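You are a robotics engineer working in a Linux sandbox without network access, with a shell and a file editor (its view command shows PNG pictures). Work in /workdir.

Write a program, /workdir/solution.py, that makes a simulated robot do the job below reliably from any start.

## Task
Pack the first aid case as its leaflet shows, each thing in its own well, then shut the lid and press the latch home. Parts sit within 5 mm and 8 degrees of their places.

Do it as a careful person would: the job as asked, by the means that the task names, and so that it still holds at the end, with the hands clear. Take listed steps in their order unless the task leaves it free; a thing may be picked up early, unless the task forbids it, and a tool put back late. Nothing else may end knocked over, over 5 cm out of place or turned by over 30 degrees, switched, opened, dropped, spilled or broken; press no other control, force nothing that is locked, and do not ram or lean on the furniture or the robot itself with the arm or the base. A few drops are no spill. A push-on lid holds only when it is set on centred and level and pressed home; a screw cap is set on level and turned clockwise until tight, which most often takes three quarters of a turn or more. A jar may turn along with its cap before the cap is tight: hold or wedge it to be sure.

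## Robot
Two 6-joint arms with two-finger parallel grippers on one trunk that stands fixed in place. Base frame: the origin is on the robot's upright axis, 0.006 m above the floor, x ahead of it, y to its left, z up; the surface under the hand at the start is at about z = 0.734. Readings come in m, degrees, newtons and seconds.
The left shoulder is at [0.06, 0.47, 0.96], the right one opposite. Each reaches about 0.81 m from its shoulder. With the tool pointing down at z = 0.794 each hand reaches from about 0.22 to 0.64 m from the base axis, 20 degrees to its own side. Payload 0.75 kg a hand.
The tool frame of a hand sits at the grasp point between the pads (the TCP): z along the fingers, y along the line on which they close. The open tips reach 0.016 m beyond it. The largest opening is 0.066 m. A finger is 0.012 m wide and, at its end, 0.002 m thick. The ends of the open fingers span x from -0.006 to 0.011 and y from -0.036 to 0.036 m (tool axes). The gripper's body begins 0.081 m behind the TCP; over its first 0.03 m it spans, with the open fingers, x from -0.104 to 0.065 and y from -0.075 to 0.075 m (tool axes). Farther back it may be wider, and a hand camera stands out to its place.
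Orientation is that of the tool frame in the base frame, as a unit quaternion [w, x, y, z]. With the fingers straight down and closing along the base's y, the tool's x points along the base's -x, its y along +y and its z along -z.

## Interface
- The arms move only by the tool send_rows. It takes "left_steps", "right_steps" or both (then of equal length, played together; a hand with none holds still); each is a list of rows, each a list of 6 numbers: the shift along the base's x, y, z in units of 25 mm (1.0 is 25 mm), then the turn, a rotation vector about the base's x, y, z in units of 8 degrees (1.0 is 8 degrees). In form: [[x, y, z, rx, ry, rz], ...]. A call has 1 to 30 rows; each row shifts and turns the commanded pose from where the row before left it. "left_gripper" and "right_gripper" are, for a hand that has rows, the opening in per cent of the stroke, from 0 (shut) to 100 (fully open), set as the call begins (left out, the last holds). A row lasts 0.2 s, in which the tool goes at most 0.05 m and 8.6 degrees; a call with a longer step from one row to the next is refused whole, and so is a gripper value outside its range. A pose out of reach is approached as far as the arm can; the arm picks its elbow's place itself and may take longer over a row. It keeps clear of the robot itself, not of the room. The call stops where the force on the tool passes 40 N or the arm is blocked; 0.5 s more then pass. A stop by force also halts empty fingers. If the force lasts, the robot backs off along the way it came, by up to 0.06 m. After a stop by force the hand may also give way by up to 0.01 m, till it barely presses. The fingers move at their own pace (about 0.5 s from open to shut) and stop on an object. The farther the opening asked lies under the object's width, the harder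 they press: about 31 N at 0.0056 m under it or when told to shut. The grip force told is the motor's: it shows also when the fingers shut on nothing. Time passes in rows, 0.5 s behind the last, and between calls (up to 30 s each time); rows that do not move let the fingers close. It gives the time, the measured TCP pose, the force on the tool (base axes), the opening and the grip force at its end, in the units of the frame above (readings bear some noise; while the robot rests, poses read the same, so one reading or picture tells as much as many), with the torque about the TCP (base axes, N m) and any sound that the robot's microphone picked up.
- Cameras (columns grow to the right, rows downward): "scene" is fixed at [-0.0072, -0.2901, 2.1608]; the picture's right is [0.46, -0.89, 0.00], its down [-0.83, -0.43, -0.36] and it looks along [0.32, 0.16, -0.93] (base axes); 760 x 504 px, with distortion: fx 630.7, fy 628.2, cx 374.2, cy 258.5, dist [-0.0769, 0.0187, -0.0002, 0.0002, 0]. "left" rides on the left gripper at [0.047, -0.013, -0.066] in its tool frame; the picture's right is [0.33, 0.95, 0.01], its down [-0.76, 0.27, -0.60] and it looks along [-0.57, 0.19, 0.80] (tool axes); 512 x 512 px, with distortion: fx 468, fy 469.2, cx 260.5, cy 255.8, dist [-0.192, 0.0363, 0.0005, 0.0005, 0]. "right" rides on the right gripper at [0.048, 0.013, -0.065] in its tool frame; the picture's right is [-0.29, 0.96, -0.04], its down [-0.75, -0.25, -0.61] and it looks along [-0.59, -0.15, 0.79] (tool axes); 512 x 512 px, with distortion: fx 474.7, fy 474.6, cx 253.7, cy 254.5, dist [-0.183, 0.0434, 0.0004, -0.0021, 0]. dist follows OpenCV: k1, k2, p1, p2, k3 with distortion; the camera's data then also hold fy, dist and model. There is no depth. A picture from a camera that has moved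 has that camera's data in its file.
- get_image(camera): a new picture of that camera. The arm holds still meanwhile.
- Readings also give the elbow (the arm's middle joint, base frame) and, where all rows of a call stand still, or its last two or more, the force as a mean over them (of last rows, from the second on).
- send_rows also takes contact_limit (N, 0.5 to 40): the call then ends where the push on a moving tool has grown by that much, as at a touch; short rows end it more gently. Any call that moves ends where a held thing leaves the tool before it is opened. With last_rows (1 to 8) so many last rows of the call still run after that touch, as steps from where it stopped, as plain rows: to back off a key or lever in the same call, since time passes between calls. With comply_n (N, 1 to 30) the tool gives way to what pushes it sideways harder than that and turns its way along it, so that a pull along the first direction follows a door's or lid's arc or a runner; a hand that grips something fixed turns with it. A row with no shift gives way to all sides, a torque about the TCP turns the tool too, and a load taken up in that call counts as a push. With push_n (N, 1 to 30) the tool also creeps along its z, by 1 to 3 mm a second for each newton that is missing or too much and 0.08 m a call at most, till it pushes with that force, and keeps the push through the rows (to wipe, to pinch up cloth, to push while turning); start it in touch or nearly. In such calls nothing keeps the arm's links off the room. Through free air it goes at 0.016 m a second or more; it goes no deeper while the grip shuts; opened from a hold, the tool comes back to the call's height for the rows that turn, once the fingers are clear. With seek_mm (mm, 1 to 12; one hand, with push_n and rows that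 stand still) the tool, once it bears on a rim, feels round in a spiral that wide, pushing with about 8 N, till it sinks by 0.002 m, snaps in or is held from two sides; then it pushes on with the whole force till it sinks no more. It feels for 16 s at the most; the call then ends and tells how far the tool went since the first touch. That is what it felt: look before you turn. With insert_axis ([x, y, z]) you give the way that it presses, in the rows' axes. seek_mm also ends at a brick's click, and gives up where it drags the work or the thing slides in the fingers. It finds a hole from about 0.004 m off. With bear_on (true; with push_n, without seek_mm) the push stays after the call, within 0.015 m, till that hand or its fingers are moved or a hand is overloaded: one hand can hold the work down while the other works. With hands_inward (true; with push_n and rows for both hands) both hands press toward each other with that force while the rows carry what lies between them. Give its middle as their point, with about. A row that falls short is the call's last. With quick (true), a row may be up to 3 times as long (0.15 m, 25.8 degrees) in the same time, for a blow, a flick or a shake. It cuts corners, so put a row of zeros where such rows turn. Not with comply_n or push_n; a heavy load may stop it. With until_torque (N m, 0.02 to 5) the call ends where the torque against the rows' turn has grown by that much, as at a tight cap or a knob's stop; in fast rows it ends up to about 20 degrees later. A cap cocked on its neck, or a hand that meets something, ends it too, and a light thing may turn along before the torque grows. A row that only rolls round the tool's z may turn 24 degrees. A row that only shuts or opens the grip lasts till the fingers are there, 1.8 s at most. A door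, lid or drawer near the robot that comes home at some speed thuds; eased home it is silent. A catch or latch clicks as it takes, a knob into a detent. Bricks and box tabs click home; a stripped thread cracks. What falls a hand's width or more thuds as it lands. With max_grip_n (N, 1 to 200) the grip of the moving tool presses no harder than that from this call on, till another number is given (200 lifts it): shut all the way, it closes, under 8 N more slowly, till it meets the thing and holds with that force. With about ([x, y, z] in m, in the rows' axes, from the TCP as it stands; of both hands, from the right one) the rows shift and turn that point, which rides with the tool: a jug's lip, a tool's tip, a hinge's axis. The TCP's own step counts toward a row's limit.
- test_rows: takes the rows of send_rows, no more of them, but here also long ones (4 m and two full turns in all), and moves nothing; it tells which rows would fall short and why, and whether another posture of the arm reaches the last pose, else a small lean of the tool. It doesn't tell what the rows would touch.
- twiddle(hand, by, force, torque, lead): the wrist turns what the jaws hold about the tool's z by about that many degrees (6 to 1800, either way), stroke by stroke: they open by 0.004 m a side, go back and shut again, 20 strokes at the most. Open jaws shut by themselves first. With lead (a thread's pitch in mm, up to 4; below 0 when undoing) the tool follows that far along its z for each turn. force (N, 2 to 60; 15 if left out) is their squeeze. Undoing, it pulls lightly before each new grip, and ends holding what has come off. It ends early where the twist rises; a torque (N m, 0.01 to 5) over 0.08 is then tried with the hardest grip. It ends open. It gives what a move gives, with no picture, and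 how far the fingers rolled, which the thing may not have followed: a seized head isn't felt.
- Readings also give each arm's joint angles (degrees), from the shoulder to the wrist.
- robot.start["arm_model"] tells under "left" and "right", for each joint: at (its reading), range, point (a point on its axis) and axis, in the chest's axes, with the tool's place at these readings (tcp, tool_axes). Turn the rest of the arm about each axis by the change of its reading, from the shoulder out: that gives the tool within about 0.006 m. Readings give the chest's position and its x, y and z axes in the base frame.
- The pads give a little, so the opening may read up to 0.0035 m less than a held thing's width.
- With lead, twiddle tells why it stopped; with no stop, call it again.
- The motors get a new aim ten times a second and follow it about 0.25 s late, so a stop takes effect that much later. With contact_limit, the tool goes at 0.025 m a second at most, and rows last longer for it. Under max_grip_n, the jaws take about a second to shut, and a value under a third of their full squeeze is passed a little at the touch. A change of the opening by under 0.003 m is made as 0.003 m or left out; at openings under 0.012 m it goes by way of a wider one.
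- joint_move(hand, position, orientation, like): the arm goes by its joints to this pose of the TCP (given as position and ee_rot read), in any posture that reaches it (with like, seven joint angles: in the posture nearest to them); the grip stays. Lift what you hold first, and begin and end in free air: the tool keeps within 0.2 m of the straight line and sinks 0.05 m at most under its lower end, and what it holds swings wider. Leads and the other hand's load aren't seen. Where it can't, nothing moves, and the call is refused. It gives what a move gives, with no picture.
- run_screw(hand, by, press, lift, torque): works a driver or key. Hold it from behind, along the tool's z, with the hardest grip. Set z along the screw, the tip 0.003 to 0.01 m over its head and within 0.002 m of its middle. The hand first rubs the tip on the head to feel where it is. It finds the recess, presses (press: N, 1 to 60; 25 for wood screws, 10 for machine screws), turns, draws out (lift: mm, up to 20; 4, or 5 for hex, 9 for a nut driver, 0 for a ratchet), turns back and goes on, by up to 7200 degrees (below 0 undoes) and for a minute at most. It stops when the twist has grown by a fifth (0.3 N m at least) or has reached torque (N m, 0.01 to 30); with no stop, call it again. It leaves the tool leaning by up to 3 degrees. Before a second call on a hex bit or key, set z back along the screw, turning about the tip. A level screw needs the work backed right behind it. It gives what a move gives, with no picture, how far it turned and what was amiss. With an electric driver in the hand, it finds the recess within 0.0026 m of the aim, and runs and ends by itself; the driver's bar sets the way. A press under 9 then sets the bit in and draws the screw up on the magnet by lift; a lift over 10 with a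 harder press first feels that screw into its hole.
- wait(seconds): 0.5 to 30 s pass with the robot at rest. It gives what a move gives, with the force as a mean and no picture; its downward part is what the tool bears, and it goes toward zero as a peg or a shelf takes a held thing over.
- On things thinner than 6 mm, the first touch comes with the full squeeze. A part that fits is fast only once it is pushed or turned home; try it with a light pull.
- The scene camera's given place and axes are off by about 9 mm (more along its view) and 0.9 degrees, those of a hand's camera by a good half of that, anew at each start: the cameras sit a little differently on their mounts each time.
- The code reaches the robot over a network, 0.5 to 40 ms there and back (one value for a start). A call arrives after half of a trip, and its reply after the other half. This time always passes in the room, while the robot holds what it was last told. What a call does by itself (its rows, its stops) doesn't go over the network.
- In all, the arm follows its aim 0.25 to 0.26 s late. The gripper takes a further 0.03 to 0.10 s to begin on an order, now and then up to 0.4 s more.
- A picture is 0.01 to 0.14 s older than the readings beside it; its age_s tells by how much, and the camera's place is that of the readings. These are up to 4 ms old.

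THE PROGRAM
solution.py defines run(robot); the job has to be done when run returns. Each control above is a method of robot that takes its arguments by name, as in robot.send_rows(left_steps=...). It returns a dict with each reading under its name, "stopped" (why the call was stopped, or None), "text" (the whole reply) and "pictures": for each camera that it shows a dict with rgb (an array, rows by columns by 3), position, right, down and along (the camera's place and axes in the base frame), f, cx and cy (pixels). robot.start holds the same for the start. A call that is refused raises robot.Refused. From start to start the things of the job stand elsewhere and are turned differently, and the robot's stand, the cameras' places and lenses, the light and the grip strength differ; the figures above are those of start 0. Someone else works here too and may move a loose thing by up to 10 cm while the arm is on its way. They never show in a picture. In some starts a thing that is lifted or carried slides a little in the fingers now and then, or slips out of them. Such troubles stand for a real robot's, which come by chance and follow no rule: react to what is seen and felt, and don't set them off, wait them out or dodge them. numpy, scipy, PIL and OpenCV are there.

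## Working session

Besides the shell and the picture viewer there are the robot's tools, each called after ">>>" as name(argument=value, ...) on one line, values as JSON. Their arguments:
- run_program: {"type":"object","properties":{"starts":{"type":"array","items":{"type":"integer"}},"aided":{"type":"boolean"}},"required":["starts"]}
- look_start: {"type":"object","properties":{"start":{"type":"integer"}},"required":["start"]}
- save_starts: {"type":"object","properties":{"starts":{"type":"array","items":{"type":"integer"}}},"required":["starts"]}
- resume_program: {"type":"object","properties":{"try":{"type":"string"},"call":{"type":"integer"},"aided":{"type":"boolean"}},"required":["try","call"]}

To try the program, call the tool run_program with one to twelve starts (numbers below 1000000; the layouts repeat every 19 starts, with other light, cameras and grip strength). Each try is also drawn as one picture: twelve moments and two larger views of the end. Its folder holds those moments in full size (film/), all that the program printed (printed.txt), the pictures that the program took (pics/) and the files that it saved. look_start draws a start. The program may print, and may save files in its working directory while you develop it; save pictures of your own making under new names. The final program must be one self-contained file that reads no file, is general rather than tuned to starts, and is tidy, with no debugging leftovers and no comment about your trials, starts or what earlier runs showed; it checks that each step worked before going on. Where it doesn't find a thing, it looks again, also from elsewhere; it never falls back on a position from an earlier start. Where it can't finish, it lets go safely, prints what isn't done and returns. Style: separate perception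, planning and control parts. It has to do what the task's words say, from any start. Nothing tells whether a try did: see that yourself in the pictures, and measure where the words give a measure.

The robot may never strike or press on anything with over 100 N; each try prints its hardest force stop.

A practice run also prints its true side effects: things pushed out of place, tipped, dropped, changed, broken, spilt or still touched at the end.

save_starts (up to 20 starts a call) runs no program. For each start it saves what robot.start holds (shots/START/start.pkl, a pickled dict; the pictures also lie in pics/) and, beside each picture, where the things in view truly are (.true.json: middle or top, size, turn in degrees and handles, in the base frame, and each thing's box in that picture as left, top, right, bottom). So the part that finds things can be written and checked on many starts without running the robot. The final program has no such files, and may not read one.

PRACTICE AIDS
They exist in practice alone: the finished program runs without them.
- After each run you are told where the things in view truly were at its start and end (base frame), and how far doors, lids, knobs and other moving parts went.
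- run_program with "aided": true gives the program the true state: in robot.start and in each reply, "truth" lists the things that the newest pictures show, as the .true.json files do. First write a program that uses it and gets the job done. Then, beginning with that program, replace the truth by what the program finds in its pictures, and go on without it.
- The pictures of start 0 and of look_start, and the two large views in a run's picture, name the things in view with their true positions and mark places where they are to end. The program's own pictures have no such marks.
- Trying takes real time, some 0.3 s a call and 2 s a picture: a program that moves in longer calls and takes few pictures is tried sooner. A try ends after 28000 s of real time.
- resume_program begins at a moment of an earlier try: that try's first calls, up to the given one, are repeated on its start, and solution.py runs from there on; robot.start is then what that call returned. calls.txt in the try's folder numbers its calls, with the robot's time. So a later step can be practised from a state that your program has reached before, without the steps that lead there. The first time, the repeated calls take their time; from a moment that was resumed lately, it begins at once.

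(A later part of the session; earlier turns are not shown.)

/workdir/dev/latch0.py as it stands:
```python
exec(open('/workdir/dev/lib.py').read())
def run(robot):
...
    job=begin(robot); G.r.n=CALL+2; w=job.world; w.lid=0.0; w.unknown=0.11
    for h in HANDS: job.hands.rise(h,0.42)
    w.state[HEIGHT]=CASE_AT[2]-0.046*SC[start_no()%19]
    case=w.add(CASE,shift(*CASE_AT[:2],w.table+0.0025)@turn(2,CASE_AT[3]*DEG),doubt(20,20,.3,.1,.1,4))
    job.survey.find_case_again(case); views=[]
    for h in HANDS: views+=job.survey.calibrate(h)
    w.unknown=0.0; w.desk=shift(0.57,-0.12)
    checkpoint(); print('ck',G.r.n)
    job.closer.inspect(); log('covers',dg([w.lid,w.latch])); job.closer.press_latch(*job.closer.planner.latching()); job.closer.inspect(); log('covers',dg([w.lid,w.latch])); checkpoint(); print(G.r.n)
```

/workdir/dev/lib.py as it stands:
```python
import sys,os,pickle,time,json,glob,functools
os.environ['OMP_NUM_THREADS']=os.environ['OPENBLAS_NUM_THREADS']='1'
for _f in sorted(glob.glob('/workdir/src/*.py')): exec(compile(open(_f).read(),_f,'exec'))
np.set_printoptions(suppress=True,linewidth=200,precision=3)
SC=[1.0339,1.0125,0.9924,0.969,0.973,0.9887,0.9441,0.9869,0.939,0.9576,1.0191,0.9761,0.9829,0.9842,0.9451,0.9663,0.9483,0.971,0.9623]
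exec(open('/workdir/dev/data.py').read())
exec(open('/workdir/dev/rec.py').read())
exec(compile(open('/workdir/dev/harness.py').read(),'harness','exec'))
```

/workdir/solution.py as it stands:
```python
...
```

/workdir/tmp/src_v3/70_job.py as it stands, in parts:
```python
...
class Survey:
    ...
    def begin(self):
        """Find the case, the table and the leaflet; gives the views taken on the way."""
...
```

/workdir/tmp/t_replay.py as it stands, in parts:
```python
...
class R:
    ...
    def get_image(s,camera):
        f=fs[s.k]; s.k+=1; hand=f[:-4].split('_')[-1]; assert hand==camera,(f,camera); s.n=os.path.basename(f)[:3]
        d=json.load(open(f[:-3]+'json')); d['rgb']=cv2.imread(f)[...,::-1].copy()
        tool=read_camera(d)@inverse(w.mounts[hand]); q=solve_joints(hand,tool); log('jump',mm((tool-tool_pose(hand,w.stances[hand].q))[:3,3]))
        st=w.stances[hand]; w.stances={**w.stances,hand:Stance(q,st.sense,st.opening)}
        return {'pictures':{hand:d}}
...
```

```bash
cd /workdir && python3 - <<'E'
s=open('dev/latch0.py').read()
s=s.replace("    job=begin(robot)","    robot.start['pictures']={h:robot.get_image(camera=h)['pictures'][h] for h in HANDS}\n    job=begin(robot); G.r.n=CALL+2")
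open('dev/latch0.py','w').write(s)
E
echo "CALL=566; CASE_AT=(0.392,-0.054,0.778,-88); exec(open('/workdir/dev/latch0.py').read())" > solution.py
```

```text
(no output)
```

>>> resume_program(try="077_start7618", call=566, aided=true)

```text
start 7618: the program crashed; ended at 1669 s after 14 calls; force stops 0; side effects: none; picture: runs/079_start7618/film.png
truly, at the start (base frame, m): first aid case middle [0.466, -0.052, 0.778], turned -89.0 degrees; white dressing carton middle [0.613, -0.419, 0.749], turned -4.0 degrees; purple lozenge carton middle [0.555, 0.37, 0.756], turned 92.0 degrees; yellow plaster carton middle [0.571, 0.299, 0.769], turned -42.0 degrees; small saline bottle middle [0.603, 0.1, 0.789], turned 48.0 degrees; small antiseptic bottle middle [0.606, 0.171, 0.789], turned 26.0 degrees; red balm pot middle [0.395, -0.308, 0.754], turned -22.0 degrees; long crepe bandage middle [0.479, 0.178, 0.746]; long crepe bandage middle [0.294, 0.239, 0.746]; long crepe bandage middle [0.353, 0.167, 0.746]; lift out tray middle [0.474, -0.49, 0.745], turned 120.0 degrees; short crepe bandage middle [0.601, -0.231, 0.744]; plaster tape reel middle [0.28, 0.311, 0.745], turned 113.0 degrees; plaster tape reel middle [0.605, -0.167, 0.745], turned 110.0 degrees; green latch middle [0.616, -0.048, 0.99], turned to 70.0 degrees (shut 0.0, open 80.0); case lid middle [0.602, -0.049, 0.895], turned to 110.0 degrees (shut 0.0, open 110.0)
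truly, at the end (base frame, m): first aid case middle [0.392, -0.054, 0.778], turned -88.0 degrees; purple lozenge carton middle [0.419, -0.019, 0.761], turned 92.0 degrees; yellow plaster carton middle [0.39, -0.109, 0.774], turned -88.0 degrees; small saline bottle middle [0.43, -0.151, 0.794], turned 68.0 degrees; small antiseptic bottle middle [0.356, -0.155, 0.794], turned 51.0 degrees; red balm pot middle [0.355, -0.021, 0.759], turned -136.0 degrees; long crepe bandage middle [0.439, -0.068, 0.784]; long crepe bandage middle [0.34, -0.071, 0.784]; long crepe bandage middle [0.391, -0.07, 0.784]; lift out tray middle [0.388, 0.013, 0.808], turned -88.0 degrees; short crepe bandage middle [0.388, -0.025, 0.809]; plaster tape reel middle [0.424, 0.033, 0.811], turned -29.0 degrees; plaster tape reel middle [0.351, 0.031, 0.811], turned 26.0 degrees; green latch middle [0.295, -0.057, 0.838], turned to 78.3 degrees (shut 0.0, open 80.0); green case handle middle [0.413, -0.055, 0.87], turned to -0.0 degrees (shut 0.0, open 90.0); case lid middle [0.389, -0.054, 0.855], turned to -0.0 degrees (shut 0.0, open 110.0)
truly, parts that move: green latch turns from 0 (shut) to 80 (open) degrees: 70 at the start, 70 to 78.3 on the way, 78.3 at the end; case lid turns from 0 (shut) to 110 (open) degrees: 110 at the start, -0 to 110 on the way, -0 at the end; green case handle turns from 0 (shut) to 90 (open) degrees: -0 at the start, -0 to -0 on the way, -0 at the end
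Traceback (most recent call last):
  File "<string>", line 8, in run
  File "/workdir/src/70_job.py", line 195, in find_case_again
    raise Setback("the case is nowhere to be seen", 10)
<run_path>.Setback: the case is nowhere to be seen
```

```bash
cd /workdir && sed -i 's/job.survey.find_case_again(case); //' dev/latch0.py && cat runs/079_start7618/log.txt | head -30; grep -n "def moved_case" -A28 src/40_find.py
```

```text
[569]  move r rise by 0.0 -0.0 200.0 miss 0.4 5.4 9.6 | 1.3 -0.5 0.8 F [ -2. -10.  -8.] w 0.0658  
[573] PIC l find_case_again look_around
[575] PIC l find_case_again look_around
[578] PIC r find_case_again look_around
[580] PIC r find_case_again look_around
386:    def moved_case(self, view):
387-        """Looks for the case, with all that is in it, some way from where it was; tells whether it is found."""
388-        world, case = self.world, self.world.first(CASE)
389-        before, spread = world.pose(case), doubt(18, 18, 0.3, 0.1, 0.1, 7)
390-
391-        def mark(pose):
392-            with world.supposing():
393-                world.put(case, pose, spread)
394-                match = self.eyes.examine(view, case)
395-                return match.score * min(match.count / 300, 1) if match else 0
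396-
397-        grid = np.mgrid[-0.1:0.11:0.05, -0.1:0.11:0.05, -36:37:18].reshape(3, -1)
398-        best = max(before @ shift(*grid[:2]) @ turn(2, grid[2] * DEG), key=mark)
399-        if mark(best) < 0.42:
400-            return False
401-        world.put(case, best, spread)
402-        return self.eyes.confirm(view, case)
403-
404-    def covers(self, view):
405-        """Measures by the latch how far it and the lid stand open; tells whether the view shows it."""
406-        world, case, fits = self.world, self.world.first(CASE), [(0.42, None)]
407-        for lids, angle in itertools.product((np.arange(116) * DEG, np.array([world.lid])), np.arange(0, 81, 10) * DEG):
408-            poses = world.within(CASE, latch_pose(lids, angle))
409-            guess = poses[self.patterns[LATCH].score(view, world.camera(view), poses, world.scale).argmax()]
410-            with world.supposing():
411-                thing = world.add(LATCH, guess, doubt(0.7, 2, 2, 6, 0.2, 0.2), case)
412-                if (match := self.eyes.examine(view, thing)) and match.share > 0.6:
413-                    world.absorb(view, thing, match)
414-                    fits.append((match.score * min(match.colour / 0.6, 1), inverse(world.pose(case)) @ world.pose(thing)))
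```

>>> resume_program(try="077_start7618", call=566, aided=true)

```text
start 7618: the program ran to its end; ended at 1770 s after 85 calls; force stops 0; side effects: none; picture: runs/080_start7618/film.png
truly, at the start (base frame, m): first aid case middle [0.466, -0.052, 0.778], turned -89.0 degrees; white dressing carton middle [0.613, -0.419, 0.749], turned -4.0 degrees; purple lozenge carton middle [0.555, 0.37, 0.756], turned 92.0 degrees; yellow plaster carton middle [0.571, 0.299, 0.769], turned -42.0 degrees; small saline bottle middle [0.603, 0.1, 0.789], turned 48.0 degrees; small antiseptic bottle middle [0.606, 0.171, 0.789], turned 26.0 degrees; red balm pot middle [0.395, -0.308, 0.754], turned -22.0 degrees; long crepe bandage middle [0.479, 0.178, 0.746]; long crepe bandage middle [0.294, 0.239, 0.746]; long crepe bandage middle [0.353, 0.167, 0.746]; lift out tray middle [0.474, -0.49, 0.745], turned 120.0 degrees; short crepe bandage middle [0.601, -0.231, 0.744]; plaster tape reel middle [0.28, 0.311, 0.745], turned 113.0 degrees; plaster tape reel middle [0.605, -0.167, 0.745], turned 110.0 degrees; green latch middle [0.616, -0.048, 0.99], turned to 70.0 degrees (shut 0.0, open 80.0); case lid middle [0.602, -0.049, 0.895], turned to 110.0 degrees (shut 0.0, open 110.0)
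truly, at the end (base frame, m): first aid case middle [0.405, -0.048, 0.778], turned -82.0 degrees; white dressing carton middle [0.389, 0.041, 0.754], turned 98.0 degrees; purple lozenge carton middle [0.428, -0.01, 0.761], turned 98.0 degrees; yellow plaster carton middle [0.409, -0.102, 0.774], turned -82.0 degrees; small saline bottle middle [0.456, -0.141, 0.794], turned 74.0 degrees; small antiseptic bottle middle [0.38, -0.152, 0.794], turned 57.0 degrees; red balm pot middle [0.364, -0.019, 0.759], turned -130.0 degrees; long crepe bandage middle [0.454, -0.057, 0.784]; long crepe bandage middle [0.356, -0.071, 0.784]; long crepe bandage middle [0.406, -0.064, 0.784]; lift out tray middle [0.393, 0.019, 0.808], turned -81.0 degrees; short crepe bandage middle [0.398, -0.019, 0.809]; plaster tape reel middle [0.426, 0.042, 0.811], turned -22.0 degrees; plaster tape reel middle [0.355, 0.032, 0.811], turned 32.0 degrees; case lid middle [0.403, -0.048, 0.855], turned to -0.0 degrees (shut 0.0, open 110.0); green case handle middle [0.426, -0.046, 0.87], turned to -0.0 degrees (shut 0.0, open 90.0)
truly, parts that move: green latch turns from 0 (shut) to 80 (open) degrees: 70 at the start, -0 to 78.3 on the way, -0 at the end; case lid turns from 0 (shut) to 110 (open) degrees: 110 at the start, -0 to 110 on the way, -0 at the end; green case handle turns from 0 (shut) to 90 (open) degrees: -0 at the start, -0 to -0 on the way, -0 at the end
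ck 607
651
```

```bash
cd /workdir && cat runs/080_start7618/log.txt | tail -80; ls runs/080_start7618; cat src/80_close.py
```

```text
[603]    case sc 0.33 col 0.68 sh 1.00 n 600 sur 0.9
[605] PIC r calibrate
[605]    case sc 0.32 col 0.65 sh 0.95 n 600 sur 0.8
[609] PIC r inspect
[609]    case sc 0.31 col 0.68 sh 0.86 n 600 sur 1.3
[609]    latch sc 0.26 col 0.37 sh 0.99 n 147 sur 3.3
[609]    latch sc 0.16 col 0.79 sh 1.00 n 274 sur 2.8
[609]    latch sc 0.17 col 0.81 sh 1.00 n 274 sur 2.5
[609]    latch sc 0.16 col 0.81 sh 1.00 n 274 sur 3.2
[609]    latch sc 0.32 col 0.82 sh 1.00 n 273 sur 4.9
[609]    latch sc 0.65 col 0.99 sh 1.00 n 273 sur 4.8
[609]    latch sc 0.65 col 0.99 sh 1.00 n 273 sur 3.4
[609]    latch sc 0.65 col 0.99 sh 1.00 n 273 sur 1.8
[609]    latch sc 0.65 col 0.99 sh 1.00 n 273 sur 1.2
[609]    latch sc 0.26 col 0.45 sh 1.00 n 151 sur 3.5
[609]    latch sc 0.21 col 0.77 sh 1.00 n 270 sur 3.6
[609]    latch sc 0.21 col 0.77 sh 1.00 n 270 sur 2.7
[609]    latch sc 0.20 col 0.67 sh 1.00 n 270 sur 3.5
[609]    latch sc 0.65 col 0.99 sh 1.00 n 273 sur 6.4
[609]    latch sc 0.65 col 0.99 sh 1.00 n 273 sur 4.8
[609]    latch sc 0.65 col 0.99 sh 1.00 n 273 sur 3.2
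[609]    latch sc 0.65 col 0.99 sh 1.00 n 273 sur 1.8
[609]    latch sc 0.65 col 0.99 sh 1.00 n 273 sur 1.2
[609] covers 0.6 77.1
[611]  grip l 0.0 -> 0.0 6.0 
[612]  move l approach by 68.1 -425.3 -262.7 miss -0.1 1.3 -0.2 | -0.1 -0.1 -0.2 F [-6. 10.  1.] w 0.0  
[613] PIC l press_latch approach
[613]    case sc 0.29 col 0.69 sh 0.34 n 600 sur 1.1
[614]  move l approach by 0.7 -1.3 -30.4 miss -0.7 -0.5 0.3 | -0.3 0.1 -0.0 F [ 3. -2.  4.] w 0.0  
[615]  move l press_latch by 0.7 0.5 -14.6 miss -0.9 0.1 2.1 | -0.4 0.1 0.1 F [ 4. -3. 10.] w 0.0  
[616]  move l bear by 0.0 -0.0 -0.9 miss -0.0 -0.0 0.9 | -0.1 -0.1 0.4 F [-6.  8.  7.] w 0.0  
[617]  move l bear by 0.0 -0.0 -1.3 miss 0.1 -0.3 1.4 | 0.1 -0.0 -0.1 F [-5.  4.  8.] w 0.0  
[618]  move l bear by -0.1 0.3 -1.9 miss 0.3 -0.1 1.7 | -0.2 -0.0 0.1 F [ 6. -6. 17.] w 0.0  
[619]  move l bear by -0.3 0.1 -2.2 miss 0.3 -0.2 2.1 | -0.2 0.0 0.3 F [-1.  4. 13.] w 0.0  
[620]  move l bear by -0.3 0.2 -2.6 miss 0.3 -0.3 2.6 | -0.2 0.0 -0.1 F [-8. 12. 14.] w 0.0  
[621]  grip r 0.0 -> 0.0 8.5 
[623]  move r approach by -27.0 359.4 -302.5 miss -0.9 -2.3 2.3 | 0.1 -0.3 -0.3 F [ -2. -16.   2.] w 0.0  
[624] PIC r press_latch approach
[624]    case sc 0.31 col 0.61 sh 0.22 n 301 sur 0.6
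[625]  move r approach by 7.3 3.1 -32.5 miss 0.8 1.1 2.7 | 0.3 -0.1 0.0 F [-2. -3.  4.] w 0.0  
[626]  move r run by 16.8 -0.6 -36.8 miss -0.1 -1.4 -0.6 | -0.3 0.2 0.1 F [ -5. -13.   4.] w 0.0  
[627]  move r bear by 0.9 -0.1 -0.0 miss 0.5 -0.4 -0.2 | -0.2 -0.1 -0.1 F [-4. 14. -6.] w 0.0  
[628]  move r bear by -0.1 0.3 0.2 miss 0.4 -0.0 -0.2 | -0.2 0.0 -0.2 F [-5. 14. -4.] w 0.0  
[629]  move r bear by 0.0 -0.0 0.2 miss 0.2 -0.0 -0.1 | -0.2 0.2 -0.2 F [-8. 17. -5.] w 0.0  
[630]  move r bear by 0.3 0.0 0.1 miss 0.1 -0.5 0.0 | 0.1 0.2 -0.3 F [-10.  16.  -5.] w 0.0  
[631]  move r bear by 0.4 0.5 -0.0 miss -0.1 -0.7 -0.4 | 0.0 0.3 -0.1 F [-12.  16.  -3.] w 0.0  
[632]  move r bear by 0.6 0.6 0.4 miss -0.5 -0.6 -0.4 | -0.1 0.3 -0.2 F [-15.  10.  -2.] w 0.0  
[633]  move r bear by 0.9 0.6 0.4 miss -0.5 -0.7 -0.7 | 0.1 0.3 -0.2 F [-18.  16.  -4.] w 0.0  
[634]  move r bear by 0.9 0.7 0.7 miss 14.4 -7.1 0.4 | 0.0 -0.2 -1.6 F [-11.   2.  -0.] w 0.0  
[635]  move r press_latch by -26.3 7.1 -0.3 miss -0.0 -0.5 -0.8 | -0.3 0.0 -0.4 F [ -2. -14.   3.] w 0.0  
[636]  move r withdraw by -10.0 0.0 17.3 miss 0.8 -0.1 -1.4 | -0.3 -0.1 0.1 F [ 4. 15. -7.] w 0.0  
[637]  move l press_latch by -6.8 -2.1 13.5 miss 0.2 -0.8 1.5 | -0.1 -0.2 0.3 F [ 1. -2. -6.] w 0.0  
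[638]  move l withdraw by 0.0 -0.0 20.0 miss 0.1 0.4 0.4 | -0.0 -0.2 0.1 F [-1.  1. -6.] w 0.0  
[640]  grip r 66.0 -> 65.5 0.1 
[643] PIC r inspect
[643]    case sc 0.16 col 0.67 sh 0.69 n 534 sur 2.4
[646]  grip l 66.0 -> 66.1 0.0 
[648] PIC l inspect
[648]    case sc 0.21 col 0.71 sh 0.94 n 600 sur 3.3
[651] PIC r inspect
[651]    case sc 0.28 col 0.68 sh 0.97 n 600 sur 3.6
[651]    latch sc 0.42 col 0.94 sh 1.00 n 275 sur 0.9
[651]    latch sc 0.01 col 0.16 sh 0.53 n 126 sur 0.5
[651]    latch sc 0.01 col 0.19 sh 0.63 n 138 sur 0.4
[651]    latch sc 0.02 col 0.16 sh 0.76 n 153 sur 1.0
[651]    latch sc 0.03 col 0.14 sh 0.71 n 175 sur 1.8
[651]    latch sc 0.04 col 0.14 sh 1.00 n 221 sur 3.1
[651]    latch sc 0.03 col 0.17 sh 1.00 n 274 sur 0.7
[651]    latch sc 0.03 col 0.18 sh 1.00 n 274 sur 1.1
[651]    latch sc 0.04 col 0.17 sh 1.00 n 270 sur 1.3
[651]    latch sc 0.38 col 0.92 sh 1.00 n 275 sur 1.7
[651]    latch sc 0.38 col 0.93 sh 1.00 n 275 sur 2.3
[651]    latch sc 0.33 col 0.58 sh 1.00 n 275 sur 1.4
[651]    latch sc 0.33 col 0.31 sh 1.00 n 275 sur 1.2
[651]    latch sc 0.35 col 0.29 sh 1.00 n 274 sur 1.2
[651]    latch sc 0.35 col 0.28 sh 1.00 n 274 sur 1.2
[651]    latch sc 0.38 col 0.16 sh 1.00 n 274 sur 3.7
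[651]    latch sc 0.23 col 0.16 sh 1.00 n 274 sur 2.4
[651]    latch sc 0.34 col 0.30 sh 1.00 n 274 sur 1.5
[651] covers 0.0 0.0
calls.txt
ck
film
film.png
log.txt
pics
printed.txt
rec.pkl
solution.py
class Closer:
    """Shuts the lid and presses the latch home."""

    def __init__(self, world, hands, eyes, finder, planner):
        self.world, self.hands, self.eyes, self.finder, self.planner = world, hands, eyes, finder, planner
        self.presses, self.clicked = 0, False

    def inspect(self):
        """Measure where the case stands and, if that can be seen, how far its lid and latch are open."""
        world, case, places, found = self.world, self.world.first(CASE), [], False
        world.loosen(case, doubt(5, 5, 0, 0, 0, 3))
        for attempt, distance in enumerate((0.22, 0.3, 0.3, 0.4)):
            latch = world.covers()[1][1]
            front = carry(latch, np.mgrid[-30:31:10, -9:-8, -30:1:5].reshape(3, -1).T * MM)
            hand = HANDS[(int(latch[1, 3] < 0) + attempt) % 2]
            self.hands.park(other_hand(hand))
            view = self.hands.look_at(hand, np.vstack([front, world.points(case, most=25)]), distance, slant=(20, 65),
                                      effort=0.05, unlike=[*places, *carry(latch, np.array([X, -X, Z]))])
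            if view and self.eyes.confirm(view, case):
                found = True
                if self.finder.covers(view):
                    world.ghosts = []
                    return True
            places += [world.camera(view)[:3, 3]] if view else []
        if not found:
            raise lost(case)
        return False

    def approach(self, stroke, opening):
        """Bring a hand to where its work begins; gives the rest of the stroke, corrected by a last look."""
        world, hands, hand, case = self.world, self.hands, stroke.hand, self.world.first(CASE)
        planned = inverse(world.pose(case)) @ stroke.tools
        hands.grip(hand, opening)
        hands.go(hand, solve_joints(hand, stroke.tools[0]))
        if self.eyes.confirm(self.eyes.take(hand), case) is False:
            raise lost(case)
        hands.slide(hand, world.pose(case) @ planned[1], 0.01, learning=0.7)
        return world.pose(case) @ planned[2:]

    def shut_lid(self, stroke):
        world, hand = self.world, stroke.hand
        self.hands.park(other_hand(hand))
        tools = self.approach(stroke, STROKE)
        world.ghosts, world.lid = world.covers(), 0.0
        try:
            self.hands.arms[hand].follow([solve_joints(hand, tools[:-1])], 0.012, learning=0.0)
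        finally:
            self.hands.slide(hand, world.tool(hand) @ inverse(tools[-2]) @ tools[-1], 0.006, learning=0.0)
        self.hands.withdraw(hand)

    def press_latch(self, holding, folding):
        """One hand bears on the lid, so that the case can't slide away from the other."""
        world, hands = self.world, self.hands
        holder, pusher = hands.arms[holding.hand], hands.arms[folding.hand]
        hands.park(pusher.hand)
        on_lid = self.approach(holding, 0.0)[-1]
        try:
            hands.slide(holder.hand, on_lid, 0.006, learning=0.0)
            holder.bear(-Z, min(18 + 3 * self.presses, 25), 0.012)
            pusher.follow([solve_joints(pusher.hand, self.approach(folding, 0.0))], 0.006, learning=0.0)
            world.latch, self.presses = 0.0, self.presses + 1
            on_latch, inward = world.tool(pusher.hand), world.pose(world.first(CASE))[:3, 1]
            try:
                pusher.bear(inward, 33, 0.012)
            finally:
                self.clicked |= pusher.heard("click")
                hands.slide(pusher.hand, shift(*-0.008 * inward) @ on_latch, 0.01, learning=0.0)
                hands.withdraw(pusher.hand)
        finally:
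            hands.slide(holder.hand, shift(z=0.015) @ on_lid, 0.01, learning=0.0)
        hands.withdraw(holder.hand)

    def close(self):
        """Tells whether the case is shut and latched; if not, the hands can't get at it where it stands."""
        world = self.world
        for _ in range(8):
            seen = self.inspect()
            if world.lid > 60 * DEG:
                act, strokes = self.shut_lid, [self.planner.lowering()]
            elif world.lid > 4 * DEG:
                raise Setback("something keeps the lid from shutting", 10)
            elif (self.clicked and world.latch < 15 * DEG) or (seen and self.presses > 1 and world.lid + world.latch < 2.5 * DEG):
                return True
            else:
                act, strokes = self.press_latch, self.planner.latching()
            if not all(stroke.hand for stroke in strokes) or self.planner.cost() == np.inf:
                return False
            act(*strokes)
        raise Setback("the case won't shut", 10)
```

```bash
cd /workdir && cat src/57_closing.py; cat src/*.py > /tmp/sol_check.py; diff /tmp/sol_check.py tmp/solution_v3.py && echo same; cp tmp/solution_v3.py solution.py
```

```text
DEEPEST = 0.04  # how far beyond a surface an arm is aimed, at most, to press on it


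@dataclass
class Stroke:
    """Tool poses for one hand, from open space to the end of its work."""
    hand: str = None
    tools: np.ndarray = None
    cost: float = np.inf


class ClosingPlanner:
    """Finds how the hands can lower the lid and press the latch."""

    def __init__(self, world, motion):
        self.world, self.motion = world, motion

    def _reach(self, hand, tools):
        """Joint angles along rows of tool poses, and the worst strain up to each of them."""
        q = solve_joints(hand, tools)
        jump = np.abs(np.diff(q, axis=1, prepend=q[:, :1])).max(-1) > 25 * DEG
        return q, np.maximum.accumulate(np.where(jump, np.inf, self.motion.strain(hand, q)), 1)

    def _lid_holds(self, parts, corner, inward, onward, count=2500):
        """Rows of tool poses in the lid's frame, with the open jaws astride a wall near a corner.

        The hand turns a little along each row. The rim would catch on a fingertip, so each row
        comes with the shift that takes the fingers out sideways, past that corner.
        """
        first, last = (self.motion.random.uniform([-0.9 * free - 0.1, 0.16 - 0.7 * free, -0.35], [1.2, 0.55, 0.35], (count, 1, 3))
                       for free in (1, 0))
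        slant, dip, cant = np.moveaxis(first + parts[:, None] * (last - first), -1, 0)
        back, flip = np.linspace(0.014, 0.06, count)[:, None], np.resize([-90, 90], (count, 1)) * DEG
        way = unit(inward + slant[..., None] * onward - dip[..., None] * Z)
        holds = turn(2, heading(way)) @ turn(1, np.arccos(way[..., 2])) @ turn(2, cant + flip) @ shift(*-TIP)
        overlap, back = (least + np.abs(holds[..., :3, 1] @ axis) * STROKE / 2
                         for least, axis in ((0.015, inward), (back, onward)))
        holds[..., :3, 3] += corner + overlap[..., None] * inward - back[..., None] * onward - 0.0075 * dip[..., None] * Z
        return holds, (back + slant * overlap + 0.035)[..., None] * onward, dip > 0.15

    def lowering(self):
        """The stroke that takes the lid along its arc and slips out as low as it can."""
        world, best = self.world, Stroke()
        angles = np.r_[np.arange(world.lid, 25 * DEG, -7 * DEG), np.arange(22, 7, -2) * DEG]
        lids, parts = world.within(CASE, lid_pose(angles)), np.minimum((world.lid - angles) / (0.8 * world.lid), 1)
        covers = Obstacles([(*cover, world.scale) for cover in world.covers()])
        rest = Obstacles.around(world, [LID, LATCH.shape])
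        fall = np.r_[np.inf, np.where(angles < 55 * DEG, 0.3 * angles / DEG, np.inf)]
        for side, along, hand in itertools.product((-1, 1), (1, 0), HANDS):
            corner = (LID.middle + LID.half * [side, -1, 0]) * world.scale
            holds, exits, may_leave = self._lid_holds(parts, corner, *((Y, side * X), (-side * X, -Y))[along])
            body, (q, strain) = Body(world, hand, STROKE), self._reach(hand, lids @ holds)
            counts = (strain < 1.5).sum(1)
            efforts = (3 * strain[np.arange(len(q)), counts - 1] + 30 * (0.15 + holds[:, -1, 1, 3])
                       + 15 * (1 - np.abs(holds[..., 2, 1]).min(1)))
            for k in np.argsort(efforts + fall[counts])[:150]:
                if efforts[k] + fall[counts[k]] >= best.cost:
                    break
                swung = (lids[0] @ inverse(lids))[:, None] @ link_frames(hand, q[k])
                clear = (rest.clearance(body, q[k]) > np.minimum(0.02 * angles, 0.01)) & (covers.clearance(body, swung) > 3 * MM)
                for count in range(min(clear.cumprod().sum(), counts[k]), 0, -1):
                    if efforts[k] + fall[count] >= best.cost or not may_leave[k, count - 1]:
                        break
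                    tools = [*(lids @ holds[k])[:count], lids[count - 1] @ shift(*exits[k, count - 1]) @ holds[k, count - 1]]
                    out = self.motion.line(hand, *tools[-2:])
                    if rest.clearance(body, out).min() > 3 * MM and self.motion.strain(hand, out).max() < 2:
                        entry = self.motion.way_out(body, Obstacles.around(world), tools[0], 0.04)
                        best = best if entry is None else Stroke(hand, np.array([entry, *tools]), efforts[k] + fall[count])
                        break
        return best

    def _touching(self, hand, points, push, touched=(), extra=()):
        """The stroke of a shut hand's tip through points of the case, at the last of which it is to push."""
        world, body = self.world, Body(self.world, hand, 0.0)
        turns = to_pose(np.pad(Rotation.random(5000, self.motion.random).as_rotvec(), ((0, 0), (3, 0))))
        turns = turns[(turns[:, :3, 2] @ push > 0.4) & (turns[:, 2, 2] < 0)]
        tips = carry(turns, np.vstack([finger_points(side, 0.0, [16])[0] for side in (-1, 1)]))
        weights = np.exp(tips @ push / MM)[..., None]
        foremost = (weights * tips).sum(1)[:, None] / weights.sum(1)[:, None]
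        offsets = np.vstack([points, points[-1] + DEEPEST * push]) * world.scale - foremost
        tools = world.within(CASE, np.eye(4)) @ shift(*np.moveaxis(offsets, -1, 0)) @ turns[:, None]
        q, strain = self._reach(hand, tools)
        costs = 3 * strain[:, -1] + 6 * (1 - turns[:, :3, 2] @ unit(push - 0.5 * Z))
        order = np.argsort(costs)[:np.isfinite(costs).sum()]
        clear = solve_joints(hand, shift(*world.within(CASE, np.eye(4))[:3, :3] @ push * -0.008 * (not touched))
                             @ tools[order, -2])
        costs[order] += tightness(Obstacles.around(world, touched, extra=extra).clearance(body, clear) - MM)
        for k in np.argsort(costs)[:min(np.isfinite(costs).sum(), 20)]:
            entry = self.motion.way_out(body, Obstacles.around(world), tools[k, 0])
            if entry is not None:
                return Stroke(hand, np.array([entry, *tools[k, :-1]]), costs[k])
        return Stroke()

    def latching(self):
        """The strokes that hold the shut case down and that fold its latch."""
        world, best = self.world, (Stroke(), Stroke())
        arc = carry(latch_pose(0.0, np.linspace(world.latch + 20 * DEG, 4 * DEG, 8)), LATCH_FACE[None])[:, 0]
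        for hand in HANDS:
            folding = self._touching(hand, arc, Y, [LATCH.shape])
            if not folding.hand:
                continue
            frames = link_frames(hand, solve_joints(hand, folding.tools[[0, 1, -1]]))
            arm = [(shape, frame[link], 1.1) for link, shape in {**LIMBS, 5: HAND}.items() for frame in frames]
            for x in (0, -40, 40, -80, 80):
                points = carry(lid_pose(0.0), np.array([(x, -115, 41 + gap) for gap in (15, 0)]) * MM)
                holding = self._touching(other_hand(hand), points, -Z, extra=arm)
                holding.cost += (x / 40) ** 2
                best = min(best, (holding, folding), key=lambda pair: pair[0].cost + pair[1].cost)
        return best

    def cost(self):
        """What it would cost to shut and latch the case where it stands."""
        with self.world.supposing():
            strokes = [self.lowering()] if self.world.lid > 60 * DEG else []
            self.world.lid = 0.0
            return sum(stroke.cost for stroke in [*strokes, *self.latching()]) / 2


same
```

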